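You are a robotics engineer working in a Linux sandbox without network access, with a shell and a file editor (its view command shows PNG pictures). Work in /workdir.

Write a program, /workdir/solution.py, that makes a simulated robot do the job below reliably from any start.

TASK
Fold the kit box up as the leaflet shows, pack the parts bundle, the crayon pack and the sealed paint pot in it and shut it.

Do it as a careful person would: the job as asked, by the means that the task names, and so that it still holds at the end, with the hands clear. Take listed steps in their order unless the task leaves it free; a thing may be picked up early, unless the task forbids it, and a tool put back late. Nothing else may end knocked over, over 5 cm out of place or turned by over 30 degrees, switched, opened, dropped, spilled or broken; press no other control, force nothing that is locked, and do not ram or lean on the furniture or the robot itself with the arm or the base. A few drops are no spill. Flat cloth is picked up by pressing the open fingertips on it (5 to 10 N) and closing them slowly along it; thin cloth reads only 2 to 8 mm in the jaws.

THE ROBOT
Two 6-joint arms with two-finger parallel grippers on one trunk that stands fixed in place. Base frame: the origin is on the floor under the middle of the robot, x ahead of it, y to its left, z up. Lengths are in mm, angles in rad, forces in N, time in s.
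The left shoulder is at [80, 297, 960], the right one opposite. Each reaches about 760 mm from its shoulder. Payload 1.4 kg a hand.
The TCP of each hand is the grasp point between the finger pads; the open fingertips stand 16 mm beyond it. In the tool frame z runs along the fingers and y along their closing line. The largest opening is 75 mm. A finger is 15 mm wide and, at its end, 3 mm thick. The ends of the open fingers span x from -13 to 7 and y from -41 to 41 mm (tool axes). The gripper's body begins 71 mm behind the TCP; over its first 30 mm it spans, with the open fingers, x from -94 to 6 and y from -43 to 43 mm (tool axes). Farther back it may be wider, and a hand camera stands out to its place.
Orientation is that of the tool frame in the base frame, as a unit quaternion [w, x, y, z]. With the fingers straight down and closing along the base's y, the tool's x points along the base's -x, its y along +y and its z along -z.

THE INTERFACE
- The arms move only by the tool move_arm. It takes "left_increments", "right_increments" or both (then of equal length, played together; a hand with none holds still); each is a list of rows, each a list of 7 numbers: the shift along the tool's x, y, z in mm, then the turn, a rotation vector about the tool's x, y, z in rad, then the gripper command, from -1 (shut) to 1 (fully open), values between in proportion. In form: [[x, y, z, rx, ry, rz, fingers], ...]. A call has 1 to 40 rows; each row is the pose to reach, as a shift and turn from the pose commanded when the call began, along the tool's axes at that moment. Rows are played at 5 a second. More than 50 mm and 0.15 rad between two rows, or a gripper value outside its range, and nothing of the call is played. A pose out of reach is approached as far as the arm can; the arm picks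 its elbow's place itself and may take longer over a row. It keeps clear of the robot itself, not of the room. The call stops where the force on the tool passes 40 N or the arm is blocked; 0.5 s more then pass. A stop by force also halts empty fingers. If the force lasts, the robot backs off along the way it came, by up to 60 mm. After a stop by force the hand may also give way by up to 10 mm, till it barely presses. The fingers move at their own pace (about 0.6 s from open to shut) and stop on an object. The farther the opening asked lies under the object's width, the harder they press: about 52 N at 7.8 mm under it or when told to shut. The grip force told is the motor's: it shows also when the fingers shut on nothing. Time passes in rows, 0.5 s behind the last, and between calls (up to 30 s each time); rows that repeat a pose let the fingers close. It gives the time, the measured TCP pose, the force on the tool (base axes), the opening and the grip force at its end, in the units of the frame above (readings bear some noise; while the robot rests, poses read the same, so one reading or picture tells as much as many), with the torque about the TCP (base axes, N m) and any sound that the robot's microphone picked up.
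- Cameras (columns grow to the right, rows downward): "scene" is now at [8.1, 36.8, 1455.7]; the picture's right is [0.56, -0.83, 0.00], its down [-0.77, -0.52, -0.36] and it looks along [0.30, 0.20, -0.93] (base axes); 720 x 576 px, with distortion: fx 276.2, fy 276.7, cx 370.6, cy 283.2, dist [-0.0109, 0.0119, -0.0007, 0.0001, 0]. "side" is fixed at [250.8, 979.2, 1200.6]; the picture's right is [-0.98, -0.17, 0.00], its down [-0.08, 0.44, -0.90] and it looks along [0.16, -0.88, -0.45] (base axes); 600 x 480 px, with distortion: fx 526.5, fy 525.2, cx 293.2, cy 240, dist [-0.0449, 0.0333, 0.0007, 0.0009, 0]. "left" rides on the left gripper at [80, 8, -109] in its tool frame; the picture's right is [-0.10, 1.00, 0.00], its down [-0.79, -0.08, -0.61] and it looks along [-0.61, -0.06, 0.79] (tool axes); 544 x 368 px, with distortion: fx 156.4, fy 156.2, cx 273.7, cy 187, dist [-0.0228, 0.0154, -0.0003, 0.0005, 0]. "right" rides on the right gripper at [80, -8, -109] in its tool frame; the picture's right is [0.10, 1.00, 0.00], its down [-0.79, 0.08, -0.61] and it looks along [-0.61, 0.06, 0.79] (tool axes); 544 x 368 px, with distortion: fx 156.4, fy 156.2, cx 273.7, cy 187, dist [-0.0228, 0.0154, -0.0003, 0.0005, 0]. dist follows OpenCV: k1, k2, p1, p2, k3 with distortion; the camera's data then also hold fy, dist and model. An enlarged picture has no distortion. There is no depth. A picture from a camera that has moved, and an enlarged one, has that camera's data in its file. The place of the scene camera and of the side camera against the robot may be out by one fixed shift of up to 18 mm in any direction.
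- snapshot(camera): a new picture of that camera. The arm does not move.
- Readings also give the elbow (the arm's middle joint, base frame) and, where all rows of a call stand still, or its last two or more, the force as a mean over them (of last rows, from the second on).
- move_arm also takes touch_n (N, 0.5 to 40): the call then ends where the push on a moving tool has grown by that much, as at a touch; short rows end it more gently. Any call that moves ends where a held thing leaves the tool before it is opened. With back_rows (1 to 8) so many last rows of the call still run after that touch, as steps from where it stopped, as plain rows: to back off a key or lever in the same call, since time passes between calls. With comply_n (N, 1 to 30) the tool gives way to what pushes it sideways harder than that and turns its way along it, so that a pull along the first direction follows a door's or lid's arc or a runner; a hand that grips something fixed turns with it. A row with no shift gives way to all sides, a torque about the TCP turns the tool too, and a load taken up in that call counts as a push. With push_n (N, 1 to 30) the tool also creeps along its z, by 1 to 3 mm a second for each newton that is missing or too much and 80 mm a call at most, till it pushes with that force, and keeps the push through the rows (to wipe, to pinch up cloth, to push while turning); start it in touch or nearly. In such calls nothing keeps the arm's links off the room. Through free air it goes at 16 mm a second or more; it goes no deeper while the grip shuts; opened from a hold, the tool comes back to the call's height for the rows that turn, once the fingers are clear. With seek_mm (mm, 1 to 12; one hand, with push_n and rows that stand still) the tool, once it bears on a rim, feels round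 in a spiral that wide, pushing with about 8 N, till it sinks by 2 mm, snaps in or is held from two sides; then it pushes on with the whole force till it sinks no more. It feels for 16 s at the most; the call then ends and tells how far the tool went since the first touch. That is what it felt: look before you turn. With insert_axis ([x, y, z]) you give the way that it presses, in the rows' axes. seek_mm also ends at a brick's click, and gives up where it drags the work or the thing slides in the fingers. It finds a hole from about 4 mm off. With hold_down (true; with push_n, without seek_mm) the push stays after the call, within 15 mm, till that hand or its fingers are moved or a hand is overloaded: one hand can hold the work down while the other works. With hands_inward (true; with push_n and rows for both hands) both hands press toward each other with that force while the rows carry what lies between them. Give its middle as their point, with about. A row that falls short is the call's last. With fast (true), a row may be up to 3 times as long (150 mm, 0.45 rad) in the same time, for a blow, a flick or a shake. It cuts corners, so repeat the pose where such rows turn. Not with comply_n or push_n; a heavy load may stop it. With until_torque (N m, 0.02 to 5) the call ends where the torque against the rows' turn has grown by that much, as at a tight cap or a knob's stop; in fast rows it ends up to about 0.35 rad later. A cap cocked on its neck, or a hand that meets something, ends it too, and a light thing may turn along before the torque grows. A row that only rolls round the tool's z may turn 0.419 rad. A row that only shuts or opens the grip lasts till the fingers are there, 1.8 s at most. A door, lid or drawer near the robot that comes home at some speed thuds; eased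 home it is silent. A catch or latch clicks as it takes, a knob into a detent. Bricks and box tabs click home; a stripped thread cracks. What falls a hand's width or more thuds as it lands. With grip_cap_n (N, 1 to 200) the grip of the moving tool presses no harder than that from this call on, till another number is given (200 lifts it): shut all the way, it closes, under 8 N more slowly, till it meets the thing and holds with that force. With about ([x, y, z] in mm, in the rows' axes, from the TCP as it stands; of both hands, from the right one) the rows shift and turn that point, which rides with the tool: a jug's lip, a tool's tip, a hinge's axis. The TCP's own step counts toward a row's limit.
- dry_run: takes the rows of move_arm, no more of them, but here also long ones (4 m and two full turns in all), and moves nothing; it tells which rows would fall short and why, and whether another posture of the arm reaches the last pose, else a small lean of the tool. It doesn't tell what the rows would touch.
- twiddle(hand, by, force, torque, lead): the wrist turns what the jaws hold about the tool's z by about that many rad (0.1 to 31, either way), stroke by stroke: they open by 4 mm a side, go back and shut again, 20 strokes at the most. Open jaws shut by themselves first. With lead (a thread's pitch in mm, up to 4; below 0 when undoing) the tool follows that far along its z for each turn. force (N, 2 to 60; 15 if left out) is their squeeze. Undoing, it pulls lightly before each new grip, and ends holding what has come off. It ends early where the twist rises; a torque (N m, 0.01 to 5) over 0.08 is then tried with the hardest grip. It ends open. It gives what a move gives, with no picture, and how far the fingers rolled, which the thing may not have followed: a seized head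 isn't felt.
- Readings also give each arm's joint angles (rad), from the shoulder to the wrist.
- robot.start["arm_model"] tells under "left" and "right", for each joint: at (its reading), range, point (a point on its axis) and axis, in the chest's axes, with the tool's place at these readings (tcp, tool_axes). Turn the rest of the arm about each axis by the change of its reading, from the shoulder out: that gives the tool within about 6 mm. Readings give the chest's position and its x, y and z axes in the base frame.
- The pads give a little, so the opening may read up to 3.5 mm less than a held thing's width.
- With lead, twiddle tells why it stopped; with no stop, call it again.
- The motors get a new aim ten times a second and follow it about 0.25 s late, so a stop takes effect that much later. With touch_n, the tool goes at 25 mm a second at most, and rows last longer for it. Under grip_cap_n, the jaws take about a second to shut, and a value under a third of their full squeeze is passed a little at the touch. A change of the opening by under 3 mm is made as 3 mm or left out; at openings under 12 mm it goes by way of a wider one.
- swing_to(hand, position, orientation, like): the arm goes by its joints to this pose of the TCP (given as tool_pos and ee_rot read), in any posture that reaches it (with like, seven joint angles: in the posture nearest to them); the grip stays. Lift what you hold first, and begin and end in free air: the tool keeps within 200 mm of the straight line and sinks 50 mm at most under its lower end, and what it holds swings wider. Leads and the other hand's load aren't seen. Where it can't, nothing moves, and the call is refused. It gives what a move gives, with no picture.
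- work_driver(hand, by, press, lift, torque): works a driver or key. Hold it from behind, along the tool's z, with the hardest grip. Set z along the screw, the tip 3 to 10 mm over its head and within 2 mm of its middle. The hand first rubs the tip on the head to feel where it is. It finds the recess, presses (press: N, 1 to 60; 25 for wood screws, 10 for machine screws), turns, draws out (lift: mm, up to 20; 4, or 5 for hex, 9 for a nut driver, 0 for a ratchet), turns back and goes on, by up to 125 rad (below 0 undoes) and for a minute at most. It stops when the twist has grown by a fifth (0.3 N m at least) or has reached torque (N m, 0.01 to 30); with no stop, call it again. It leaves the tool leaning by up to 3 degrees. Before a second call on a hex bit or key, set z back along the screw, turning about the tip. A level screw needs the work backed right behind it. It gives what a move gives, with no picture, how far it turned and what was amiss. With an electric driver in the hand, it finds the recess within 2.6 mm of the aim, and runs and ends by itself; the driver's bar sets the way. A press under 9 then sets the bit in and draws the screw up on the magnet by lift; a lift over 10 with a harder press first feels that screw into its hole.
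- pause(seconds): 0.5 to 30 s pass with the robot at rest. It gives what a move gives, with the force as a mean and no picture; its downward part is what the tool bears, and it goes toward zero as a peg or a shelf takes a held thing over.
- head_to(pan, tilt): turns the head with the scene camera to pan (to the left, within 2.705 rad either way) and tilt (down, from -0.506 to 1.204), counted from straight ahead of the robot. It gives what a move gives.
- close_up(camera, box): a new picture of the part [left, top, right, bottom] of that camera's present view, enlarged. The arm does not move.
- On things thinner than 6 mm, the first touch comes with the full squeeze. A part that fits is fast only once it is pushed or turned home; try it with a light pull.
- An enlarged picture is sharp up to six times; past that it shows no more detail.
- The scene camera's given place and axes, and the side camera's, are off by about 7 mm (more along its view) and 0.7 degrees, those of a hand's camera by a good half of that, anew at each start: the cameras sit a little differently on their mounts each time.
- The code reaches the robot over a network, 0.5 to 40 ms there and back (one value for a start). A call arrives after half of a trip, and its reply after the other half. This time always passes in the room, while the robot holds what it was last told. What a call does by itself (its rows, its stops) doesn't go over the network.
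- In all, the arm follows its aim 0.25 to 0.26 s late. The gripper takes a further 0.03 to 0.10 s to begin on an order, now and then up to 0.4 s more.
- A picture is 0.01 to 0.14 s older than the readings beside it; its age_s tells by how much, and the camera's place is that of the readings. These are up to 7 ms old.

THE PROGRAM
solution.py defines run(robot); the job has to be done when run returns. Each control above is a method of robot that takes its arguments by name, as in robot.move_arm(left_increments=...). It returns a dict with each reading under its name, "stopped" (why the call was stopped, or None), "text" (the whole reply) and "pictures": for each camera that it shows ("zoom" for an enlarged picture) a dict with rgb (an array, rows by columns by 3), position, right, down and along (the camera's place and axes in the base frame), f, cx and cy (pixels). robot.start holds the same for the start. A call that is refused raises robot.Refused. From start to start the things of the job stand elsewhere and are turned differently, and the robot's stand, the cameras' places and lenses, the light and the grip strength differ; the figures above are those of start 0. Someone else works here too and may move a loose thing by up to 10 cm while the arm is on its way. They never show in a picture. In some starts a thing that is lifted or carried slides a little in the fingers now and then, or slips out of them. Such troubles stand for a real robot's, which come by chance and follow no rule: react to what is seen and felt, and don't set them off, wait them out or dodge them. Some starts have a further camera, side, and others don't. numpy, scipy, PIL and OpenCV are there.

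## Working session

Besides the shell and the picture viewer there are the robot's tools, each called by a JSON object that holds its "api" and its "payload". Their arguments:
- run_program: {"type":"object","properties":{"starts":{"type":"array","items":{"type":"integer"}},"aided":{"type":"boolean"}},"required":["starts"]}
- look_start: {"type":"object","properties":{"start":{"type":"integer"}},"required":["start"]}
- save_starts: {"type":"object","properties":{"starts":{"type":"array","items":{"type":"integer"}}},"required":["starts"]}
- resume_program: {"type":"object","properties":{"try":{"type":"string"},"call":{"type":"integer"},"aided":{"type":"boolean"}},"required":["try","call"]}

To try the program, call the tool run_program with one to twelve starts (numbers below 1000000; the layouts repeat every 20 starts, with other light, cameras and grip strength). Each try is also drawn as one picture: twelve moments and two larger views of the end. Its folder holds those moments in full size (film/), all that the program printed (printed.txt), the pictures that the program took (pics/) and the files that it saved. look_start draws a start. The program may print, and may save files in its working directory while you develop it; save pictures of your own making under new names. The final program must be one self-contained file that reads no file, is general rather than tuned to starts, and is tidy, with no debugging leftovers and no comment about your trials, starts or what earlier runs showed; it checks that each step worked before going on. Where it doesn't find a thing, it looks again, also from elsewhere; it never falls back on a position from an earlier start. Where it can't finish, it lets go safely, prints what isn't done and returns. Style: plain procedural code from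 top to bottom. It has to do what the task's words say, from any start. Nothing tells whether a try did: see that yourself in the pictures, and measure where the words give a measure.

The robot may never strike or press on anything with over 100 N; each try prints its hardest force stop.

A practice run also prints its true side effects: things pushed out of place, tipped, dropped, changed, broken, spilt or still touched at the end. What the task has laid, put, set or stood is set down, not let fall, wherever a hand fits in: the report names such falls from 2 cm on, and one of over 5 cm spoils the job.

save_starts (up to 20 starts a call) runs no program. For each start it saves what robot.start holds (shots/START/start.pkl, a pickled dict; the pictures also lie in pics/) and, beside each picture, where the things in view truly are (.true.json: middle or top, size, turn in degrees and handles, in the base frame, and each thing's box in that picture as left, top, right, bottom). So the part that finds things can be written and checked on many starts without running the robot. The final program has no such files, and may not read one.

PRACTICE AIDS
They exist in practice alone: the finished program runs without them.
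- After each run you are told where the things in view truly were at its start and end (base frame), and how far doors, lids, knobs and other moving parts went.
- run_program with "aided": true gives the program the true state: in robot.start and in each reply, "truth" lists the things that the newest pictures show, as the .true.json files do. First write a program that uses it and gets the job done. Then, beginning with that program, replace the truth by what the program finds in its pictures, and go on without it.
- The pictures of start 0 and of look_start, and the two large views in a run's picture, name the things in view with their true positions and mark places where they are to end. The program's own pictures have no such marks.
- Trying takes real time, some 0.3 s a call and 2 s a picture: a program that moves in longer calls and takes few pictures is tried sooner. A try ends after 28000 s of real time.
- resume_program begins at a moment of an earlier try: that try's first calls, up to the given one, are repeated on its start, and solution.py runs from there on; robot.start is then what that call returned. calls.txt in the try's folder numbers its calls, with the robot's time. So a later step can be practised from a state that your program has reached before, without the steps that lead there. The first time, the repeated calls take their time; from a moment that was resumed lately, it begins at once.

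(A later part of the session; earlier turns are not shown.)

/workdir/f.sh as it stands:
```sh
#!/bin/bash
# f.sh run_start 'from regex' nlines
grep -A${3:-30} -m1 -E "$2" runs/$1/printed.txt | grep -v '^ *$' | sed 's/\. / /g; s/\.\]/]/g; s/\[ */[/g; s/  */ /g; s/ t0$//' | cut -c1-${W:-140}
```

```bash
cd /workdir && W=150 ./f.sh 168_start121 'KEEP ears' 110
```

```text
KEEP ears call 246 t 456.0 LS=75 RS=80 LFE=93 RFE=85 LBE=-7 RBE=-19 box 402,205 47
 place [395 204 46] 0.23 -> [380 210 32] [27 71 25 107]
 look250 l [20] [-0 4] -0.5 err [-6 8] 
pinch l [97.2 54.2 10.2] lean [16 22] F [-1 2 1] w2.0 RS=72 box 402,206,742 46
tipped l [96.7 71.4 43.2] lean [16 51] F [-3 -2 3] w2.0 RBE=-17 BW=15 LID=13 box 388,218,805 47 t31
beside r [-21 -128.2 115.3] lean [-41 -7] F [11 -2 0] w0.0 box 388,218,804 47 t31
lower r [-16.7 -122.8 115.6] lean [-42 -8] F [2 -3 1] w0.0 RS=80 FW=7 WT=4 IW=3 BW=11 LID=10 box 392,224,803 42 t25
lower r [-14.2 -122.5 108.6] lean [-43 -7] F [1 -4 3] w0.0 RS=87 FW=14 WT=8 IW=7 BW=9 LID=8 box 392,222,797 39 t22
lower r [-13.2 -112.3 92.1] lean [-43 -5] F [1 -3 3] w0.0 RS=82 FW=43 WT=10 IW=8 BW=6 RW=2 box 398,215,773 41 t12
lower r [-15.9 -90.8 69.1] lean [-42 -5] F [0 -2 2] w0.0 RS=77 FW=78 RBE=-15 BW=2 box 405,206,752 44 t4
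upright l [97.7 48.5 10.7] lean [-1 23] F [6 1 7] w2.0 RS=92 RFE=89 FW=80 WT=6 IW=6 LID=-0 box 406,206,745 45 t2
KEEP raised call 262 t 481.8 LS=75 RS=92 LFE=93 RFE=89 FW=80 WT=6 IW=6 LBE=-7 RBE=-15 box 406,206 45
off l [91.6 76.2 64.8] lean [-1 22] F [4 -4 -3] w40.0 RS=87 RFE=85 FW=47 WT=1 IW=1 BW=0 box 407,206,741 45
 look268 l [2] [-2 -2] -2.5 err [-13 9] 
pinch l [-93.9 53.2 10.1] lean [-8 17] F [-0 1 1] w2.0 LS=82 box 404,204,742 46
upright l [-93.3 52.1 10.1] lean [1 17] F [-1 5 13] w2.0 LS=90
wall up [15.3 -80.2 64.4] r [20.2 -99.6 59.7] lean [-40 -19] F [9 -4 -2] w32.8 LS=92 RFE=90 FW=91 WT=5 IW=3 box 404,204,745 46 t2
roll 7 [17.4 -73.1 64.4] 20 r [22 -92.5 60 ] lean [-41 -18] F [8 -8 -2] w32.5 RFE=94 WT=12 IW=7 box 403,207,745 47 t2
roll 7.0 [19 -70.9 57 ] 33 r [23.3 -90.5 53.1] lean [-41 -16] F [-8 -6 3] w32.5 LS=91 RS=86 LFE=109 RFE=108 box 402,208,742 48
roll 7.0 [19.2 -69.6 56.3] 37 r [23.5 -89.2 52.3] lean [-41 -16] F [-5 -5 4] w32.5 WT=14 IW=9 box 402,208,741 48
roll 8.5 [18.7 -66 53.8] 48 r [22.9 -85.7 49.7] lean [-41 -17] F [1 -7 8] w32.8 WT=21
roll 10.0 [17.8 -60.3 47.6] 69 r [22.1 -80 43.4] lean [-41 -17] F [-1 -6 9] w32.8 WT=45 IW=11
breather [19 -62.7 48.4] r [23.2 -82.4 44.3] lean [-41 -17] F [-2 -3 4] w32.8 WT=51
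roll 7 [17.8 -60.6 43.7] 78 r [22 -80.5 39.6] lean [-41 -17] F [-8 -2 10] w33.1 WT=58
roll 7.0 [17.9 -60.2 39.8] 88 r [22.2 -80 35.6] lean [-41 -17] F [-3 -2 10] w33.1 LFE=103 RFE=102 WT=70
roll 7.0 [17.6 -60.8 39.4] 89 r [21.9 -80.6 35.2] lean [-41 -17] F [-2 -1 9] w33.1 
roll 8.5 [17.7 -60.2 36.1] 97 r [22 -80.1 32 ] lean [-41 -17] F [1 -1 9] w33.1 LFE=100 WT=81
held [17.5 -56.8 33.1] r [21.8 -76.6 28.8] lean [-41 -17] F [-3 -4 12] w33.1 RS=89 WT=87
off l [-93.1 71.1 65.4] lean [1 17] F [-2 -1 -5] w40.0 WT=89
KEEP rolled call 285 t 524.6 LS=91 RS=91 LFE=100 RFE=100 FW=91 WT=94 IW=9 LBE=-7 RBE=-15 box 402,208 48
 ! stopped in row 23 (right hand): the held thing left the tool; the commanded []
tab round g5 w20.0 [20.3 -66.6 21.3] Fz9 [89.9, 98.3, 44.3] v-52.2 drop-3.52
 ! stopped in row 3 (right hand): the held thing left the tool; the commanded []
tab w16 g39 w13.6 [27.9 -62.3 26.9] Fz6 [90.6, 95.4, 58.2] v-58.2 drop-0.01
tab w12 g26 w14.8 [25.2 -65.9 22.4] Fz8 [90.3, 96.2, 57.4] v-58.2 drop-0.03
tab w8 g53 w13.9 [26 -65.9 23.9] Fz8 [90.7, 94.6, 59.1] v-58.2 drop-0.04
tab w0 g52 w13.9 [25.4 -68 22.7] Fz8 [90.7, 94.3, 59.5] v-58.3 drop-0.05
tab in g52 w15.4 [21.5 -62.2 21.3] Fz12 [90.7, 94.0, 60.0] v-58.4 drop-0.03
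tab out g52 w9.6 [24.6 -70.9 31.8] Fz2 [88.4, 97.7, 57.7] v-59.4 drop-0.09
 ! stopped in row 15 (right hand): the held thing left the tool; the commanded []
tab in g0 w0.0 [23.8 -73.9 33.8] Fz13 [54.2, 75.6, 37.7] v-62.5 drop-39.87
tab regrip g0 w12.8 [28.3 -84.1 38.5] Fz-0 [45.3, 73.9, 38.6] v-69.8 drop-42.94
tab out g40 w0.0 [27.4 -84.5 37.9] Fz-1 [44.7, 61.6, 34.5] v-77.1 drop-52.96
 ! stopped in row 6 (right hand): the force on the tool passed its limit at 40 []
tab out g0 w0.0 [1.6 -79.9 4.5] Fz-2 [37.7, 57.2, 33.4] v-87.2 drop-55.71
tab in g0 w0.0 [-9.2 -77.3 -2.6] Fz8 [29.4, 74.4, 36.6] v-83.5 drop-45.34
tab regrip g0 w13.0 [15.8 -79.6 22 ] Fz-3 [39.8, 57.3, 33.4] v-85.0 drop-55.79
tab out g40 w0.0 [15.8 -79.2 22.1] Fz-2 [39.8, 57.3, 33.4] v-85.0 drop-55.79
tab in g40 w0.0 [-7.3 -74 -2.4] Fz8 [41.7, 70.1, 35.9] v-75.2 drop-47.58
tab regrip g0 w13.0 [16.6 -79.4 23.2] Fz-1 [43.1, 57.3, 33.4] v-81.6 drop-55.84
tab out g40 w0.0 [16.7 -79.4 23.2] Fz-2 [43.1, 57.3, 33.4] v-81.6 drop-55.84
tab in g40 w0.0 [-5.9 -75.7 -3.5] Fz8 [43.9, 68.0, 36.5] v-74.0 drop-48.23
tab regrip g0 w13.0 [14.5 -80.3 21.4] Fz-1 [44.3, 57.3, 33.5] v-80.3 drop-55.76
tab out g40 w0.0 [14.1 -80.2 20.9] Fz-1 [44.3, 57.3, 33.5] v-80.3 drop-55.76
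tab in g40 w0.0 [-10.1 -75.6 -3.2] Fz9 [44.9, 67.3, 36.2] v-73.5 drop-48.68
FAIL fold_front () the front wall's tabs did not click
KEEP fail call 314 t 589.5 LS=84 RS=87 LFE=82 RFE=84 FW=45 WT=67 IW=36 LBE=-7 RBE=-15 box 364,256 46
 again [11.6 99.2 0 ] 22 -2.545886319374208
 place [327 285 43] -0.36 -> [380 210 32] [27 67 38 107]
 look327 l [16] [0 9] 0.5 err [-6 47] 
pinch l [92.9 -0.3 18.6] lean [0 15] F [1 1 3] w2.0 LS=84 RFE=85 FW=44 WT=57 IW=34 box 356,262,742 44
carried l [93.2 0.4 20 ] lean [0 15] F [-3 3 0] w2.0 box 408,177,742 32
off l [93.6 10.1 64.5] lean [0 15] F [-4 0 -3] w33.9 RS=87
 look334 l [25] [-2 -33] -0.1 err [-9 10] 
FAIL fold_front () the box has moved
KEEP fail call 334 t 622.1 LS=84 RS=87 LFE=82 RFE=85 FW=44 WT=57 IW=33 LBE=-7 RBE=-15 box 408,177 32
 again [0.9 -5.7 0 ] 119 -0.5188758042125674
 place [399 176 31] 0.27 -> [399 176 31] [27 80 37 105]
 look346 l [14] [-1 3] -0.1 err [-8 7] 
pinch l [97.6 55.2 9.8] lean [17 22] F [1 1 1] w2.0 RS=72 box 409,178,742 32
tipped l [96.9 70.8 45.2] lean [17 51] F [-0 -2 5] w2.0 BW=14 LID=13 box 399,192,808 31 t31
beside r [-24.4 -124.9 109.9] lean [-28 -9] F [4 0 2] w0.0 LFE=82 box 398,192,808 31 t31
lower r [-17.7 -108.2 112.9] lean [-30 -11] F [-1 -1 0] w0.0 BW=12 box 407,184,796 32 t25
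lower r [-18.3 -102.3 105.4] lean [-30 -11] F [1 1 3] w0.0 BW=8 box 411,177,780 31 t18
lower r [-20.3 -91.9 87.5] lean [-29 -10] F [-3 -1 1] w0.0 BW=4 box 414,173,763 31 t10
lower r [-16.6 -78.2 68.9] lean [-30 -7] F [-4 -2 -0] w0.0 BW=1 box 416,171,746 31 t2
upright l [96.7 44.7 10.9] lean [-1 24] F [5 -1 8] w2.0 RS=91 RFE=87 box 415,172,744 31 t1
KEEP raised call 358 t 661.8 LS=84 RS=91 LFE=82 RFE=87 FW=45 WT=57 IW=33 LBE=-7 RBE=-15 LID=13 box 415,172 31
off l [92.3 75.7 64.3] lean [-1 22] F [-1 -1 -4] w40.0 RS=87 RFE=85 LID=-0 box 414,171,741 31
 look364 l [5] [1 -7] -1.1 err [-9 6] 
pinch l [-94.9 52.6 11.1] lean [-8 22] F [-1 2 2] w2.0 LS=82 box 412,171,742 31
upright l [-94 52.5 10.2] lean [1 22] F [-3 3 10] w2.0 LS=91 LFE=87 box 412,169,742 31
wall up [12.3 -64.9 72.1] r [18.4 -83.6 65.3] lean [-22 -25] F [-0 0 -2] w33.1 
roll 7 [9.1 -37.2 56.8] 69 r [15.3 -55.8 50 ] lean [-21 -25] F [-4 -2 2] w33.1 FW=62 WT=76 IW=39 box 412,169,741 31
breather [9.7 -41.4 54.9] r [15.9 -59.9 48.3] lean [-21 -25] F [-4 -0 4] w32.8 
roll 7 [9.8 -41.8 48.6] 77 r [15.8 -60.2 42.1] lean [-21 -24] F [-3 -0 10] w32.5 RS=90 RFE=88 IW=47
roll 7.0 [10.1 -42.6 48.4] 77 r [16.1 -61.1 42 ] lean [-21 -24] F [-2 1 13] w32.5 WT=74
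roll 8.5 [9.8 -42.7 47.8] 78 r [15.7 -61.2 41.4] lean [-21 -24] F [-4 1 12] w32.5 
roll 9 [9.6 -42.7 47.3] 78 r [15.5 -61.2 40.9] lean [-21 -24] F [-2 1 13] w32.5 
roll 9 [9.6 -42.7 47.3] 78 r [15.5 -61.2 40.9] lean [-21 -24] F [-2 1 14] w32.5 
roll 9 [9.6 -42.7 47.3] 78 r [15.5 -61.2 40.9] lean [-21 -24] F [-3 1 13] w32.5 
roll 9 [9.6 -42.7 47.3] 78 r [15.5 -61.2 40.9] lean [-21 -24] F [-2 2 12] w32.5 
roll 9 [9.6 -42.7 47.3] 78 r [15.5 -61.2 40.9] lean [-21 -24] F [-2 1 13] w32.5 
roll 9 [9.6 -42.7 47.3] 78 r [15.5 -61.2 40.9] lean [-21 -24] F [-3 1 14] w32.5 
FAIL fold_front () the wall's top does not fold over the ears
KEEP fail call 378 t 692.4 LS=91 RS=90 LFE=88 RFE=88 FW=63 WT=74 IW=47 LBE=-7 RBE=-15 box 412,169 31
 again [-4.3 -7.6 0.2] 134 -1.755505776169593
 place [400 168 30] 0.15 -> [410 170 32] [27 77 33 99]
 look395 l [11] [-1 2] -0.1 err [-9 6] 
pinch l [96.5 54.6 9.6] lean [17 22] F [-1 1 1] w2.0 RS=72 RFE=85 FW=48 WT=57 IW=33 box 409,169,742 30
tipped l [94.2 72.1 44.2] lean [17 51] F [-6 -1 4] w2.0 BW=14 LID=13 box 398,184,807 30 t32
beside r [-27.5 -125.9 106.7] lean [-21 -9] F [-8 -2 -1] w0.0 
lower r [-21 -109.9 110.9] lean [-23 -11] F [4 1 1] w0.0 LS=84 BW=11 box 411,176,799 30 t26
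lower r [-19.7 -102.8 103.6] lean [-24 -11] F [1 -1 2] w0.0 BW=8 box 412,170,781 30 t18
lower r [-19.8 -91.6 87.6] lean [-24 -10] F [2 -0 2] w0.0 BW=4 box 414,165,764 30 t10
lower r [-15.8 -79 68.5] lean [-24 -7] F [4 -0 1] w0.0 BW=1 box 416,162,747 29 t2
upright l [97.3 45 10.7] lean [-2 24] F [6 -2 6] w2.0 RS=92 RFE=88 LID=-0 box 415,163,744 29 t2
KEEP raised call 407 t 744.0 LS=84 RS=92 LFE=88 RFE=88 FW=48 WT=57 IW=33 LBE=-7 RBE=-14 box 415,163 29
off l [92.2 76.4 64.4] lean [-1 22] F [-1 -1 -2] w40.0 RS=87 RFE=85 box 414,163,742 29
 look413 l [11] [1 -7] -1.1 err [-9 5] 
pinch l [-93.9 52 11.4] lean [-7 22] F [-1 3 1] w2.0 LS=82 box 413,162,742 30
```

```bash
cd /workdir && W=150 ./f.sh 168_start118 'KEEP ears' 75
```

```text
KEEP ears call 254 t 500.7 LS=78 RS=78 LFE=87 RFE=90 LBE=-9 RBE=-18 box 401,186 40
 place [391 187 39] 0.29 -> [391 187 39] [29 80 48 122]
 look258 l [65] [-3 4] 0.4 err [-9 11] 
pinch l [96.6 54.6 8.5] lean [17 22] F [-0 1 2] w2.1 RS=72 box 403,187,742 40
tipped l [94.8 72.5 42.4] lean [17 51] F [0 -0 2] w2.1 BW=14 LID=13 box 388,201,806 40 t31
beside r [-26 -125.6 110.4] lean [-28 -9] F [7 -0 1] w0.0 box 388,201,805 40 t31
lower r [-19.6 -119.4 112.9] lean [-30 -9] F [3 -4 2] w0.0 RS=82 FW=7 WT=4 IW=3 BW=12 LID=10 box 395,207,804 35 t26
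lower r [-18.1 -119.9 103.9] lean [-30 -8] F [-4 -4 2] w0.0 RS=88 FW=14 WT=8 IW=7 BW=9 LID=8 box 395,206,799 32 t22
lower r [-16.6 -107 88.3] lean [-30 -7] F [6 -3 2] w0.0 RS=81 FW=47 WT=10 BW=5 LID=4 RW=2 box 400,196,773 36 t12
lower r [-18.4 -89.6 64.9] lean [-30 -5] F [5 -2 1] w0.0 RS=77 FW=78 BW=1 LID=1 box 406,188,752 38 t4
upright l [98.1 48.1 9.8] lean [-1 23] F [4 2 8] w2.1 RS=92 FW=81 WT=6 IW=5 RBE=-16 box 407,188,744 38 t1
KEEP raised call 270 t 526.7 LS=78 RS=92 LFE=87 RFE=90 FW=81 WT=6 IW=5 LBE=-9 RBE=-16 box 407,188 38
off l [90.7 75.3 64.3] lean [-1 22] F [3 -2 -3] w39.9 RS=87 FW=47 WT=1 IW=1 box 408,187,741 39
 look276 l [12] [4 -4] -1.5 err [-12 11] 
pinch l [-93.9 52.2 11 ] lean [-8 17] F [-1 2 2] w2.1 LS=82 box 403,183,742 39
upright l [-93.7 51.6 9.5] lean [1 18] F [-3 5 12] w2.1 LS=91 box 403,183,742 40
wall up [12.3 -81.6 59.6] r [17.6 -100.6 54.1] lean [-27 -21] F [6 -3 -3] w32.5 LFE=90 FW=91 WT=4 box 404,184,743 40 t1
roll 7 [15.7 -72.2 60.2] 26 r [20.8 -91.2 54.9] lean [-28 -21] F [-2 -7 -1] w32.5 LFE=98 RFE=98 WT=11 IW=6 box 403,187,743 41 t1
roll 7.0 [17.8 -68.3 55.3] 41 r [22.9 -87.5 50.5] lean [-29 -19] F [7 -6 7] w32.5 LFE=109 RFE=109 WT=14 IW=9 box 403,189,741 42
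roll 7.0 [18.3 -68.1 53.4] 45 r [23.2 -87.6 48.5] lean [-29 -19] F [4 -7 9] w32.9 
roll 8.5 [17.4 -67 52.2] 50 r [22.3 -86.4 47.2] lean [-29 -19] F [0 -7 10] w32.9 WT=15
roll 10.0 [17.8 -67.8 49 ] 56 r [22.7 -87.2 44.1] lean [-29 -19] F [-6 -8 12] w32.9 WT=18
roll 11.5 [17 -72 40.4] 82 r [21.6 -91.6 35.9] lean [-29 -18] F [-10 -8 12] w32.9 WT=10 IW=1
breather [18.6 -74.8 42.6] r [23.1 -94.5 38.1] lean [-29 -17] F [-2 -5 6] w32.9 
roll 7 [17.3 -73.4 40.4] 81 r [21.9 -93 35.9] lean [-29 -18] F [-7 -5 11] w32.9 
roll 7.0 [18 -75.8 40.4] 78 r [22.6 -95.5 35.9] lean [-29 -17] F [-8 -4 12] w32.9 LFE=105 RFE=106 WT=8
roll 8.5 [18 -75.5 40.5] 78 r [22.5 -95.3 36 ] lean [-29 -17] F [-4 -4 14] w33.2 LFE=102 RFE=102
roll 9 [17.5 -75.7 39.8] 83 r [22.1 -95.4 35.2] lean [-29 -18] F [-5 -4 14] w33.2 
roll 9 [17.6 -75.5 38.9] 90 r [22.1 -95.3 34.3] lean [-29 -18] F [-3 -3 13] w33.2 LFE=100 RFE=101
roll 9 [17.6 -75.5 38.9] 90 r [22.1 -95.3 34.3] lean [-29 -18] F [-4 -4 14] w33.2 
roll 9 [17.6 -75.5 38.9] 90 r [22.1 -95.3 34.3] lean [-29 -18] F [-3 -3 12] w33.2 
roll 9 [17.7 -76.1 38.9] 91 r [22.2 -95.9 34.3] lean [-29 -18] F [-3 -3 14] w33.2 
roll 9 [17.7 -76.1 38.9] 91 r [22.2 -95.9 34.3] lean [-29 -18] F [-3 -4 14] w33.2 
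held [18 -73.7 39.6] r [22.6 -93.2 34.9] lean [-29 -18] F [-6 -7 16] w32.9 
off l [-93.9 69.7 65.5] lean [1 17] F [-1 -2 -4] w40.2 LFE=98 RFE=98 box 398,199,741 43
KEEP rolled call 299 t 575.3 LS=90 RS=87 LFE=98 RFE=98 FW=91 WT=7 LBE=-9 RBE=-16 box 398,199 43
tab round g0 w20.6 [-2.3 -70 0.2] Fz6 [53.6, 5.6, 1.5] v-125.3 drop-65.42
tab w16 g0 w15.7 [-1.4 -71 1.1] Fz4 [52.6, 5.6, 1.5] v-126.5 drop-64.63
tab w12 g0 w11.9 [-1.8 -73 0.5] Fz5 [52.6, 5.6, 1.5] v-126.5 drop-64.63
tab w8 g0 w7.7 [-1.6 -72.4 0.5] Fz5 [52.6, 5.6, 1.5] v-126.5 drop-64.63
tab w0 g45 w0.0 [-1.3 -72.8 0 ] Fz4 [52.9, 5.6, 1.5] v-126.1 drop-64.87
tab in g44 w0.0 [-2.5 -70.8 -0.1] Fz9 [52.4, 5.6, 1.4] v-126.8 drop-64.43
tab out g44 w0.0 [-1.4 -82.1 1.1] Fz-2 [52.4, 5.6, 1.4] v-126.8 drop-64.43
tab in g45 w0.0 [-5.7 -78.9 -0.4] Fz10 [52.4, 5.6, 1.4] v-126.8 drop-64.43
tab regrip g0 w12.9 [14.3 -79.3 22.1] Fz-1 [52.4, 5.6, 1.4] v-126.8 drop-64.43
tab out g44 w0.0 [16.7 -79.2 24.1] Fz-2 [52.4, 5.6, 1.4] v-126.8 drop-64.43
tab in g44 w0.0 [-4.2 -76.5 -0.2] Fz9 [52.4, 5.6, 1.4] v-126.8 drop-64.43
tab out g44 w0.0 [-1 -82.9 2.3] Fz-2 [52.4, 5.6, 1.4] v-126.8 drop-64.43
tab in g44 w0.0 [-7.4 -79.4 -0.5] Fz8 [52.4, 5.6, 1.4] v-126.8 drop-64.43
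tab regrip g0 w12.9 [15.7 -79.7 23.1] Fz-2 [52.4, 5.6, 1.4] v-126.8 drop-64.43
tab out g44 w0.0 [14.8 -79.8 23.3] Fz-1 [52.4, 5.6, 1.4] v-126.8 drop-64.43
tab in g44 w0.0 [-5.6 -75.9 -0.6] Fz8 [52.4, 5.6, 1.4] v-126.8 drop-64.43
tab regrip g0 w12.9 [15.2 -78.2 23 ] Fz-3 [52.4, 5.6, 1.4] v-126.8 drop-64.43
tab out g44 w0.0 [15.2 -78.2 22.6] Fz-2 [52.4, 5.6, 1.4] v-126.8 drop-64.43
tab in g44 w0.0 [-2.3 -77.5 0.1] Fz8 [52.4, 5.6, 1.4] v-126.8 drop-64.43
tab regrip g0 w12.9 [16.9 -79.3 24.1] Fz-2 [52.4, 5.6, 1.4] v-126.8 drop-64.43
tab out g45 w0.0 [16.5 -79.3 23 ] Fz-2 [52.4, 5.6, 1.4] v-126.8 drop-64.43
tab in g44 w0.0 [-4.4 -76.4 0 ] Fz9 [52.4, 5.6, 1.4] v-126.8 drop-64.43
FAIL fold_front () the front wall's tabs did not click
KEEP fail call 321 t 637.3 LS=84 RS=87 LFE=87 RFE=90 FW=52 WT=6 LBE=-9 RBE=-16 box 323,275 37
 again [-1 121.7 -0 ] 57 -3.337547566912279
 place [308 282 36] -0.36 -> [380 210 32] [27 66 28 117]
 look334 l [48] [-2 -3] -0.4 err [-10 11] 
pinch l [92.7 0.7 19.5] lean [0 15] F [-0 2 3] w2.1 LS=84 RS=90 LFE=87 RFE=90 FW=52 WT=6 box 322,276,742 36
carried l [94.2 0.6 20.1] lean [0 15] F [-3 3 1] w2.1 box 394,209,742 32
off l [94 12.3 64.1] lean [-0 15] F [-0 -1 -2] w33.9 RS=87
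 look341 l [63] [-1 2] 0.2 err [-13 10] 
pinch l [99.7 51.5 14.4] lean [16 23] F [1 1 4] w2.1 RS=73 box 395,209,741 32
tipped l [97.8 68.8 47.9] lean [16 51] F [-5 -3 2] w2.1 BW=14 LID=13 box 385,222,805 32 t31
beside r [-26.2 -125.7 112.2] lean [-28 -9] F [-8 -3 -0] w0.0 box 385,223,805 32 t31
lower r [-14.7 -103.7 121.2] lean [-31 -11] F [-2 -1 1] w0.0 BW=12 LID=10 box 390,214,790 32 t24
lower r [-17.4 -99 108 ] lean [-30 -12] F [1 -0 3] w0.0 FW=55 BW=8 LID=7 box 395,210,777 32 t17
lower r [-17.3 -93.5 88.5] lean [-30 -10] F [-6 -3 -0] w0.0 FW=71 BW=4 box 398,207,760 31 t9
lower r [-17.9 -86.7 66.5] lean [-30 -6] F [-3 -2 0] w0.0 RS=74 FW=84 BW=1 box 397,207,745 31 t2
upright l [96.1 46.2 14.8] lean [-1 23] F [5 0 11] w2.1 RS=92 LFE=89 LID=-0 box 397,207,742 31
KEEP raised call 353 t 690.0 LS=84 RS=92 LFE=89 RFE=90 FW=85 WT=6 LBE=-9 RBE=-15 box 397,207 31
```

```bash
cd /workdir && for s in 119 120; do W=130 ./f.sh 168_start$s 'KEEP raised' 34 | grep -vE '^(off|pinch| look|upright)'; echo; done; grep -A32 'KEEP raised call 353' runs/168_start118/printed.txt | sed 's/\. / /g; s/\.\]/]/g; s/\[ */[/g; s/  */ /g' | cut -c1-130 | grep -vE '^(off|pinch| look|upright)'
```

```text
KEEP raised call 240 t 459.1 LS=77 RS=92 LFE=86 RFE=89 FW=78 WT=6 IW=5 LBE=-9 RBE=-13 box 407,185 40
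wall up [13.6 -77.7 62.2] r [18.8 -97 57 ] lean [-34 -20] F [4 -4 -3] w32.8 LFE=90 RFE=90 FW=91 WT=4 box 407,183,742 40
roll 7 [15.8 -70.4 64 ] 26 r [20.8 -89.6 59.1] lean [-34 -20] F [7 -7 -3] w32.5 LFE=95 RFE=95 WT=12 IW=9 box 407,186,743 41 t1
roll 7.0 [16.3 -67.5 59.3] 36 r [21.2 -86.9 54.7] lean [-34 -19] F [-2 -7 5] w32.5 LFE=102 RFE=103 WT=15 IW=10 box 407,186,742 42
roll 8.5 [14.9 -58 51.7] 63 r [19.8 -77.4 46.9] lean [-34 -19] F [-0 -5 7] w32.8 LFE=104 RFE=104 WT=40 box 407,187,741 42
breather [15.9 -60.4 52.9] r [20.8 -79.9 48.1] lean [-34 -19] F [-7 -3 4] w33.0 
roll 7 [14.5 -55.7 44.6] 78 r [19.3 -75.3 39.7] lean [-34 -19] F [-8 -2 8] w33.2 WT=58
roll 7.0 [15.1 -56.5 34 ] 101 r [19.9 -76.1 29.1] lean [-34 -19] F [-1 -1 8] w33.2 LFE=96 RFE=98 WT=85
held [13.6 -48.8 25.6] r [18.6 -68.3 20.5] lean [-34 -20] F [0 -2 10] w33.2 RS=91 RFE=95 WT=98 IW=14
KEEP rolled call 259 t 498.0 LS=91 RS=91 LFE=91 RFE=91 FW=91 WT=99 IW=14 LBE=-9 RBE=-13 box 407,187 42
tab round g11 w22.5 [12.2 -69.6 11.9] Fz7 [90.7, 98.3, 53.8] v-57.3 drop-0.04
tab w16 g26 w19.2 [13.2 -69.6 13 ] Fz7 [90.9, 85.4, 72.7] v-60.8 drop0.00
tab w12 g19 w14.2 [14.4 -70.8 13.3] Fz6 [90.8, 71.2, 97.8] v-68.0 drop0.01
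tab w8 g13 w10.0 [14 -71.8 12.3] Fz6 [90.7, 74.2, 106.2] v-75.3 drop0.71
tab w0 g51 w9.5 [14.4 -71.3 13.4] Fz5 [90.7, 73.9, 106.5] v-75.3 drop0.67
 SOUND ['heard: click, click']
tab in g51 w12.5 [15.2 -64.7 12.9] Fz10 [90.7, 82.6, 98.1] v-75.3 drop1.67
tab regrip g0 w18.5 [16.5 -79 23.1] Fz-2 [89.2, 82.1, 96.7] v-74.1 drop1.44
tab out g51 w9.0 [16.6 -79.2 23.1] Fz-0 [89.4, 86.0, 94.7] v-75.3 drop1.90
tab in g51 w12.5 [12.3 -74.2 18.9] Fz12 [90.7, 93.7, 87.2] v-75.4 drop2.97
tab regrip g0 w17.5 [16.2 -79.2 22 ] Fz-2 [89.2, 92.0, 86.9] v-74.1 drop2.60
tab out g50 w9.0 [15.8 -79.2 22.5] Fz-0 [89.4, 95.1, 85.5] v-75.2 drop2.96
tab in g51 w12.5 [10.3 -75.5 17.6] Fz12 [90.7, 93.7, 87.1] v-75.3 drop2.97
tab off g0 w22.5 [15.2 -81.1 63.8] Fz-3 [89.2, 92.0, 86.9] v-74.1 drop2.60
 again [11.9 0.4 -1.1] 140 1.0805683996201494
KEEP front call 276 t 539.2 LS=91 RS=91 LFE=90 RFE=90 FW=89 WT=92 IW=87 LBE=-9 RBE=-14 box 409,194 41
 place [400 195 40] 0.07 -> [390 230 32] [16 79 37 129]
carried l [-95.8 0.6 19.7] lean [0 0] F [0 -3 -3] w2.0 box 397,227,742 33

KEEP raised call 191 t 365.6 LS=70 RS=92 LFE=86 RFE=89 FW=78 WT=5 IW=5 LBE=-7 RBE=-16 box 383,200 47
wall up [15 -79.9 63.2] r [19.9 -99.4 58.6] lean [-40 -19] F [5 -4 -2] w32.8 LFE=90 RFE=90 FW=91 WT=5 box 385,199,743 47 t1
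roll 7 [16.4 -72.4 63.4] 23 r [21.1 -91.8 59 ] lean [-40 -18] F [6 -7 -1] w32.5 RS=86 LFE=93 RFE=93 WT=12 IW=8 box 385,200,744 48 
roll 7.0 [17 -68.7 56.8] 38 r [21.4 -88.3 52.7] lean [-41 -17] F [1 -6 5] w32.5 LFE=102 RFE=101 WT=16 IW=11 box 384,200,741 48
roll 7.0 [16.9 -65.8 54.3] 48 r [21.1 -85.5 50 ] lean [-41 -17] F [6 -6 7] w33.0 WT=28 box 384,201,741 48
roll 8.5 [16.3 -60.8 48.3] 67 r [20.7 -80.5 44.2] lean [-40 -17] F [-1 -4 8] w32.8 WT=47
breather [17.3 -63.4 49.7] r [21.6 -83.2 45.5] lean [-41 -17] F [-1 -1 3] w33.0 
roll 7 [16.4 -60.6 44.5] 76 r [20.7 -80.3 40.4] lean [-41 -17] F [-8 -2 9] w33.0 WT=56
roll 7.0 [16 -59.3 37.8] 93 r [20.4 -79.2 33.5] lean [-40 -17] F [-1 -1 10] w33.2 LFE=96 RFE=97 WT=74
roll 7.0 [16.5 -59.7 35.9] 98 r [20.9 -79.6 31.7] lean [-41 -17] F [3 -1 8] w33.2 RS=88 WT=83
held [14.4 -49.7 26.2] r [18.9 -69.5 21.8] lean [-40 -18] F [0 -2 9] w33.2 RS=91 RFE=95 WT=97 IW=14 box 385,200,741 48
KEEP rolled call 212 t 406.6 LS=91 RS=91 LFE=91 RFE=91 FW=91 WT=99 IW=14 LBE=-7 RBE=-16 box 384,200 48
tab round g9 w22.0 [13.2 -71.3 12.5] Fz8 [90.7, 98.6, 53.4] v-57.3 drop-0.03
tab w16 g30 w21.0 [14 -71.6 13 ] Fz7 [90.8, 95.2, 58.1] v-58.0 drop-0.03
tab w12 g31 w17.8 [14.6 -72.6 13.2] Fz6 [90.9, 81.8, 78.5] v-62.2 drop0.02
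tab w8 g21 w9.5 [15.3 -72.4 13.4] Fz6 [90.7, 69.4, 110.7] v-75.3 drop0.17
tab w0 g52 w9.2 [15.3 -72 13.4] Fz6 [90.7, 69.2, 110.9] v-75.3 drop0.15
 SOUND ['heard: click, click']
tab in g52 w12.8 [13.7 -69.8 12.7] Fz12 [90.7, 84.1, 96.7] v-75.4 drop1.85
tab regrip g0 w18.0 [16.3 -79.5 22.5] Fz-2 [89.3, 81.8, 97.0] v-74.1 drop1.42
tab out g52 w9.0 [15.6 -79 22.3] Fz-1 [89.4, 85.1, 95.6] v-75.3 drop1.79
tab in g52 w12.5 [11.2 -75.7 18.2] Fz14 [90.7, 93.7, 87.2] v-75.4 drop2.97
tab regrip g0 w18.2 [16.3 -79.3 22 ] Fz-1 [89.2, 89.8, 89.1] v-74.1 drop2.34
tab out g52 w9.0 [16.1 -79.1 22.1] Fz1 [89.3, 93.9, 86.8] v-75.3 drop2.81
tab in g52 w12.2 [10.5 -75.1 18.6] Fz13 [90.7, 93.7, 87.1] v-75.3 drop2.97
tab off g0 w22.0 [15.6 -79.5 63.9] Fz-3 [89.2, 89.9, 89.0] v-74.1 drop2.35
 again [8.1 4.7 -0.7] 98 0.7844988779541352
KEEP front call 229 t 448.8 LS=90 RS=91 LFE=90 RFE=90 FW=89 WT=90 IW=89 LBE=-7 RBE=-16 box 381,209 48
 place [390 203 47] 0.03 -> [410 240 52] [16 99 80 127]

KEEP raised call 353 t 690.0 LS=84 RS=92 LFE=89 RFE=90 FW=85 WT=6 LBE=-9 RBE=-15 box 397,207 31
wall up [11.9 -75.6 63.8] r [17.4 -94.6 57.9] lean [-27 -22] F [-4 -3 -1] w32.9 FW=91 WT=9 IW=3 box 400,205,742 31 t0
roll 7 [14.2 -65.8 64.8] 33 r [19.7 -84.6 59.2] lean [-28 -22] F [-7 -7 -0] w32.5 LFE=98 RFE=99 WT=19 IW=11 box 400,209,741 33 t0
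roll 7.0 [14.1 -54.5 55.8] 59 r [19.6 -73.6 50.3] lean [-28 -21] F [-0 -5 6] w32.9 LFE=104 RFE=105 WT=45
breather [15 -56.3 56.9] r [20.4 -75.5 51.5] lean [-28 -21] F [7 -2 4] w32.9 
roll 7 [13.4 -51 43.9] 81 r [18.7 -70.3 38.4] lean [-28 -21] F [2 -2 7] w33.2 WT=68
roll 7.0 [13.6 -52.2 35.1] 97 r [18.8 -71.5 29.6] lean [-28 -21] F [0 -0 9] w33.2 LFE=100 RFE=101 WT=83 IW=13
held [13.2 -51.2 28.8] r [18.4 -70.6 23.3] lean [-28 -21] F [0 -1 10] w33.2 RS=91 RFE=99 WT=92 IW=16
KEEP rolled call 371 t 727.8 LS=92 RS=92 LFE=97 RFE=97 FW=91 WT=98 IW=16 LBE=-9 RBE=-15 box 400,209 33
 ! stopped in row 20 (right hand): the held thing left the tool; the commanded []
tab round g11 w22.8 [11.6 -69.7 12.7] Fz8 [90.7, 97.3, 55.2] v-57.5 drop-0.04
tab w16 g20 w18.5 [15.6 -67.4 14.9] Fz6 [90.9, 80.9, 79.8] v-62.5 drop-0.01
 ! stopped in row 2 (right hand): the held thing left the tool; the commanded []
tab w12 g4 w11.9 [16.8 -67.8 12.7] Fz7 [89.7, 69.9, 108.0] v-73.8 drop0.12
tab w8 g17 w9.8 [16.9 -68.7 12.3] Fz4 [90.7, 69.4, 110.6] v-75.2 drop0.17
tab w0 g55 w8.8 [17 -68.4 15.6] Fz4 [90.7, 67.9, 112.1] v-75.3 drop0.00
tab in g59 w11.5 [19.2 -58.3 16.4] Fz12 [90.7, 77.2, 103.4] v-75.3 drop1.05
tab out g53 w8.4 [11.5 -78.1 15.6] Fz-1 [90.2, 66.2, 113.7] v-75.3 drop-0.25
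tab in g58 w11.2 [19.1 -58.3 15.9] Fz12 [90.7, 77.9, 102.7] v-75.3 drop1.13
tab regrip g0 w12.9 [16.3 -79.1 23.2] Fz-2 [89.3, 78.7, 99.9] v-74.0 drop1.06
 SOUND ['heard: click, click']
tab out g58 w8.8 [16.3 -79.2 23.9] Fz0 [89.4, 81.8, 98.8] v-75.3 drop1.41
tab in g58 w12.2 [17.5 -69.4 19.8] Fz11 [90.7, 92.6, 88.3] v-75.4 drop2.84
tab regrip g0 w18.2 [16.1 -78.7 22.9] Fz-2 [89.2, 90.3, 88.7] v-74.1 drop2.40
tab out g58 w8.8 [15.9 -77.8 22.9] Fz-0 [89.4, 95.1, 85.6] v-75.3 drop2.96
tab in g57 w12.2 [15.8 -69.9 19 ] Fz12 [90.7, 93.7, 87.1] v-75.3 drop2.97
tab regrip g0 w18.2 [16.2 -79.1 23.8] Fz-2 [89.2, 91.3, 87.6] v-74.1 drop2.52
tab out g58 w8.8 [15.6 -78.9 23.5] Fz-1 [89.4, 95.1, 85.6] v-75.3 drop2.96
```

```bash
cd /workdir && grep -hE '^tab (round|w16|w0)' runs/1[5-6]*/printed.txt | sed 's/\. / /g; s/\.\]/]/g; s/\[ */[/g; s/  */ /g' | awk '/round/{printf "\n%s", $0; next} /w0/{printf " | %s",$0}' | sed 's/tab //g' | cut -c1-150 | tail -32
```

```text
 | w0 g52 w2.3 [16.8 -82.1 12.8] Fz3 [19.7, 81.1, 1.1] v-107.6 drop-53.21 | w0 g52 w2.3 [16.4 -78.4 12.4] Fz4 [17.2, 82.8, 1.2] v-108.6 drop-51.79 | w
round 30 g0 w37.0 [13.2 -64.4 26.9] Fz6 [90.7, 96.1, 9.0] v-38.4 drop-22.69
round 2 g12 w38.6 [1.3 -69 2.1] Fz6 [84.5, 84.3, 39.3] v-45.5 drop-17.29 | w0 g57 w27.7 [5.6 -68.3 8.8] Fz8 [89.9, -1.5, 132.5] v-53.5 drop-16.16 | w0
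round g6 w21.1 [18.7 -69.8 24.4] Fz8 [90.8, 98.7, 41.1] v-50.6 drop-4.10
round g24 w23.8 [2.1 -70.5 0.9] Fz8 [90.7, 90.6, 65.0] v-59.3 drop-0.03 | w0 g49 w9.2 [14.1 -70.2 17.6] Fz2 [90.7, 69.3, 110.9] v-75.3 drop0.16
round g4 w21.2 [21.4 -68.3 16.6] Fz7 [90.7, 98.4, 51.2] v-55.9 drop-0.75 | w0 g38 w9.0 [25.7 -69.2 28.5] Fz2 [90.7, 68.7, 111.3] v-75.2 drop0.09
round g7 w19.8 [16.3 -67.9 15.2] Fz9 [88.9, 91.7, 65.9] v-60.6 drop-0.06 | w0 g50 w9.5 [23.5 -69.4 23 ] Fz4 [90.7, 68.6, 111.4] v-75.2 drop0.08
round g13 w22.9 [11.7 -70.8 10.5] Fz6 [90.7, 98.0, 54.2] v-57.4 drop-0.04 | w0 g55 w9.5 [16.9 -69.8 21.8] Fz2 [90.7, 70.8, 109.4] v-75.3 drop0.32
round g4 w20.7 [21 -69.5 21.1] Fz8 [90.8, 98.9, 48.2] v-54.5 drop-1.44 | w0 g55 w9.2 [27.2 -70.5 27.9] Fz2 [90.7, 72.4, 107.9] v-75.3 drop0.50
round g4 w20.5 [15.9 -66.9 14.9] Fz7 [90.7, 98.7, 53.1] v-57.2 drop-0.08 | w0 g41 w14.0 [5.8 -70.8 18.3] Fz3 [90.8, 79.3, 82.7] v-63.3 drop0.01
round g4 w20.5 [15.9 -66.9 14.9] Fz7 [90.7, 98.7, 53.1] v-57.2 drop-0.08 | w0 g50 w13.3 [6.1 -71.1 17.5] Fz2 [90.8, 76.3, 87.8] v-64.7 drop-0.00
round g5 w20.7 [20.2 -69.3 20 ] Fz7 [90.8, 98.9, 48.4] v-54.6 drop-1.37 | w0 g46 w13.4 [23.6 -70 23.6] Fz3 [90.9, 76.8, 86.8] v-64.4 drop0.01
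round g5 w21.0 [23.2 -67.3 21.3] Fz8 [90.7, 98.9, 46.4] v-53.5 drop-2.09 | w0 g40 w16.8 [24.2 -71.3 22.5] Fz5 [90.8, 96.0, 57.0] v-57.8 drop-0.02
round g0 w20.5 [18.3 -71.2 31.8] Fz11 [91.6, 91.1, 7.5] v-37.0 drop-26.69
round g0 w19.2 [18.7 -69.6 30.2] Fz13 [91.0, 92.6, 8.0] v-37.5 drop-25.70
round g1 w19.4 [18.7 -67.3 29.2] Fz15 [90.7, 93.1, 9.2] v-37.9 drop-24.79
round g0 w22.2 [18.8 -67.5 27.8] Fz14 [90.5, 93.8, 9.9] v-38.2 drop-23.98 | w0 g43 w0.0 [24.4 -73.5 33.2] Fz10 [82.4, 96.2, 5.0] v-42.4 drop-31.11
round g0 w20.4 [19.9 -71.4 35.9] Fz13 [91.0, 93.7, 6.9] v-37.5 drop-25.57
round g0 w19.0 [21 -70.3 35.7] Fz14 [90.1, 95.1, 7.7] v-38.3 drop-24.70
round g1 w18.7 [21.1 -68.5 33.8] Fz17 [90.1, 95.5, 9.9] v-38.7 drop-23.02
round g0 w22.3 [19.7 -69.2 29.7] Fz18 [90.7, 96.9, 15.4] v-40.0 drop-18.23 | w0 g53 w10.1 [23.7 -76.5 33.5] Fz10 [90.5, 98.5, 53.7] v-57.4 drop-0.07
round g6 w21.3 [15.2 -68.7 16.3] Fz4 [90.7, 98.7, 53.1] v-57.2 drop-0.08 | w0 g51 w9.1 [17.3 -71.3 17.9] Fz6 [90.7, 68.6, 111.4] v-75.2 drop0.08
round g6 w21.7 [19.2 -68.5 25.3] Fz9 [90.9, 99.1, 36.3] v-48.5 drop-5.83
round g30 w22.1 [13.3 -68.3 12.7] Fz10 [90.9, 97.0, 55.6] v-57.6 drop0.03 | w0 g50 w9.5 [15.4 -71.3 13.6] Fz4 [90.7, 80.3, 100.4] v-75.3 drop1.41
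round g0 w20.6 [-2.3 -70 0.2] Fz6 [53.6, 5.6, 1.5] v-125.3 drop-65.42 | w0 g45 w0.0 [-1.3 -72.8 0 ] Fz4 [52.9, 5.6, 1.5] v-126.1 drop-64.87
round g11 w22.8 [11.6 -69.7 12.7] Fz8 [90.7, 97.3, 55.2] v-57.5 drop-0.04 | w0 g55 w8.8 [17 -68.4 15.6] Fz4 [90.7, 67.9, 112.1] v-75.3 drop0.00
round g11 w22.5 [12.2 -69.6 11.9] Fz7 [90.7, 98.3, 53.8] v-57.3 drop-0.04 | w0 g51 w9.5 [14.4 -71.3 13.4] Fz5 [90.7, 73.9, 106.5] v-75.3 drop0.67
round g9 w22.0 [13.2 -71.3 12.5] Fz8 [90.7, 98.6, 53.4] v-57.3 drop-0.03 | w0 g52 w9.2 [15.3 -72 13.4] Fz6 [90.7, 69.2, 110.9] v-75.3 drop0.15
round g5 w20.0 [20.3 -66.6 21.3] Fz9 [89.9, 98.3, 44.3] v-52.2 drop-3.52 | w0 g52 w13.9 [25.4 -68 22.7] Fz8 [90.7, 94.3, 59.5] v-58.3 drop-0.05
```

```bash
cd /workdir && W=150 ./f.sh 168_start120 'KEEP folding' 90 | grep -vE 'scene box'
```

```text
KEEP folding call 358 t 727.0 LS=91 RS=90 LFE=90 RFE=90 FW=89 WT=88 IW=93 LBE=95 RBE=97 BW=25 LID=27 LW=93 RW=93 FL=62 box 441,188 44
 place [452 180 44] -0.20 -> [390 140 24] [24 44 36 43]
off r [-34.6 -77.4 63.5] lean [-40 0] F [13 1 -2] w33.5 BW=24 box 444,185,741 45
 look365 r [-16] [-6 -9] 0.3 err [-4 -18] 
pinch r [-5.3 -78.2 28.3] lean [-40 -0] F [-7 0 1] w8.5 IW=94 box 442,189,742 45
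carried r [-1.5 -78.4 30 ] lean [-41 -0] F [1 0 3] w8.5 box 387,150,743 24 t1
off r [-34.6 -77.5 62.2] lean [-40 -0] F [7 3 -1] w33.5 WT=86 box 387,150,741 25
 good377 parts bundle [207 -125 6] 0.80 true [198 -127 15] 5
 good377 crayon pack [214 -205 6] 0.88 true [203 -207 15] 5
 good377 paint pot [220 -284 0] 0.80 true [211 -287 19] 5
KEEP good377 call 377 t 759.1 LS=91 RS=90 LFE=90 RFE=90 FW=89 WT=86 IW=93 LBE=95 RBE=97 BW=22 LID=26 LW=93 RW=93 FL=62 box 387,150 25
 plan crayon pack [214.2 -204.8 6 ] [32 -33] None
 good381 crayon pack [209 -209 9] 0.87 true [203 -207 15] 5
on top r [187.2 -211.7 18.1] lean [-37 -3] F [-4 -0 5] w0.0 
drawn r [99 -219.2 -2.3] lean [-34 -3] F [6 1 -2] w0.0 
 place [390 140 24] 0.24 -> [390 140 24] [24 94 36 43]
 good391 parts bundle [209 -126 6] 0.79 true [197 -128 15] 5
 good391 crayon pack [170 -214 3] 0.84 true [161 -215 15] 4
 good391 paint pot [221 -285 0] 0.80 true [211 -287 19] 5
KEEP good391 call 391 t 788.8 LS=91 RS=90 LFE=90 RFE=90 FW=89 WT=86 IW=93 LBE=95 RBE=97 BW=22 LID=26 LW=93 RW=93 FL=62 box 387,150 25
 plan crayon pack [170.2 -213.8 3 ] [32 -33] None
 good395 crayon pack [165 -216 3] 0.83 true [161 -215 15] 4
on top r [135.2 -217.4 14.8] lean [-24 -2] F [-10 -3 5] w0.0 
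drawn r [94.7 -221.2 -2.8] lean [-22 -1] F [9 2 -2] w0.0 
 place [390 140 24] 0.24 -> [390 140 24] [24 94 36 43]
 good408 parts bundle [209 -125 6] 0.80 true [199 -127 15] 5
 good408 crayon pack [166 -213 6] 0.88 true [157 -214 15] 5
 good408 paint pot [222 -284 0] 0.79 true [212 -286 19] 5
KEEP good408 call 408 t 820.0 LS=91 RS=90 LFE=90 RFE=90 FW=89 WT=86 IW=93 LBE=95 RBE=97 BW=22 LID=26 LW=93 RW=93 FL=62 box 387,150 25
 plan crayon pack [166.2 -212.8 6 ] [32 -33] None
 good412 crayon pack [162 -215 6] 0.83 true [157 -214 15] 5
on top r [132 -216.1 15.3] lean [-23 -2] F [1 -0 5] w0.0 
drawn r [90.5 -220.6 -3.2] lean [-22 -2] F [7 1 -2] w0.0 
 place [390 140 24] 0.24 -> [390 140 24] [24 94 36 43]
 good425 parts bundle [210 -125 6] 0.79 true [199 -127 15] 5
 good425 crayon pack [162 -214 6] 0.87 true [152 -216 15] 5
 good425 paint pot [222 -284 0] 0.80 true [212 -286 19] 5
KEEP good425 call 425 t 851.0 LS=91 RS=90 LFE=90 RFE=90 FW=89 WT=86 IW=93 LBE=95 RBE=97 BW=22 LID=26 LW=93 RW=93 FL=62 box 387,150 25
 plan crayon pack [162.2 -213.8 6 ] [32 -33] None
 good429 crayon pack [157 -216 6] 0.82 true [152 -216 15] 5
on top r [127.6 -215.6 14 ] lean [-23 -2] F [-5 -1 4] w0.0 
drawn r [101 -220.6 14 ] lean [-25 -2] F [8 2 -1] w0.0 
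 place [390 140 24] 0.24 -> [390 140 24] [24 94 36 43]
 good442 parts bundle [210 -125 6] 0.80 true [199 -127 15] 5
 good442 crayon pack [134 -217 3] 0.72 true [126 -219 13] 5
 good442 paint pot [222 -284 0] 0.79 true [212 -286 19] 5
KEEP good442 call 442 t 882.0 LS=91 RS=90 LFE=90 RFE=90 FW=89 WT=86 IW=93 LBE=95 RBE=97 BW=22 LID=26 LW=93 RW=93 FL=62 box 387,150 25
 plan crayon pack [134.2 -216.8 3 ] [32 -33] ('right', np.float64(183.0), 34)
 good446 crayon pack [131 -221 3] 0.89 true [126 -219 13] 5
down r [120.2 -219.3 2 ] lean [-31 -2] F [-2 -0 3] w63.5 
grip r [118.3 -220.6 1.1] lean [-31 -2] F [2 0 1] w39.0 
over r [16.7 -32.1 53.4] lean [-30 -0] F [-6 -4 -2] w39.0 
 look453 r [25] [0 1] 0.3 err [-1 -10] 
set r [19.2 -35.4 4.6] lean [-31 0] F [-5 -3 5] w39.0 
off r [21.2 -35.5 52.8] lean [-31 0] F [-0 -0 -5] w49.0 
 place [390 141 24] 0.23 -> [390 140 24] [24 94 36 43]
 good466 parts bundle [208 -126 6] 0.80 true [199 -127 15] 5
 good466 crayon pack [33 -34 3] 0.82 true [29 -33 11] 1
 good466 paint pot [220 -285 0] 0.79 true [212 -286 19] 5
KEEP good466 call 466 t 922.8 LS=91 RS=90 LFE=90 RFE=90 FW=89 WT=86 IW=93 LBE=95 RBE=97 BW=22 LID=26 LW=93 RW=93 FL=62 box 387,150 25
 plan paint pot [219.8 -284.8 0 ] [-42 -1] None
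 good470 paint pot [213 -293 0] 0.78 true [212 -286 19] 5
on top r [208.3 -293 25.5] lean [-45 1] F [-2 0 4] w0.0 
drawn r [161.9 -292.2 2.7] lean [-42 2] F [7 1 -2] w0.0 
 place [390 141 24] 0.23 -> [390 140 24] [24 94 36 43]
 good483 parts bundle [207 -127 6] 0.80 true [199 -127 15] 5
 good483 crayon pack [33 -34 3] 0.82 true [29 -33 11] 1
 good483 paint pot [180 -284 0] 0.34 true [185 -286 25] 64
 good486 parts bundle [206 -138 0] 0.26 true [199 -127 15] 5
 good486 crayon pack [27 -47 162] 0.50 true [29 -33 11] 1
 good486 paint pot [178 -289 0] 0.42 true [185 -286 25] 64
 good489 parts bundle [208 -123 9] 0.75 true [199 -127 15] 5
 good489 crayon pack [36 -29 0] 0.85 true [29 -33 11] 1
 good489 paint pot [179 -279 0] 0.24 true [185 -286 25] 64
 good492 parts bundle [-352 -244 153] 0.23 true [199 -127 15] 5
 good492 crayon pack [30 -35 3] 0.81 true [29 -33 11] 1
 good492 paint pot [-329 -265 0] 0.13 true [185 -286 25] 64
FAIL pack () not all the goods are to be seen
KEEP fail call 492 t 967.7 LS=91 RS=90 LFE=90 RFE=90 FW=89 WT=86 IW=93 LBE=95 RBE=97 BW=22 LID=26 LW=93 RW=93 FL=62 box 387,150 25
 again [5.4 0.8 1.3] 154 -0.05425341036949022
 place [395 144 24] 0.21 -> [390 140 24] [24 94 36 43]
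```

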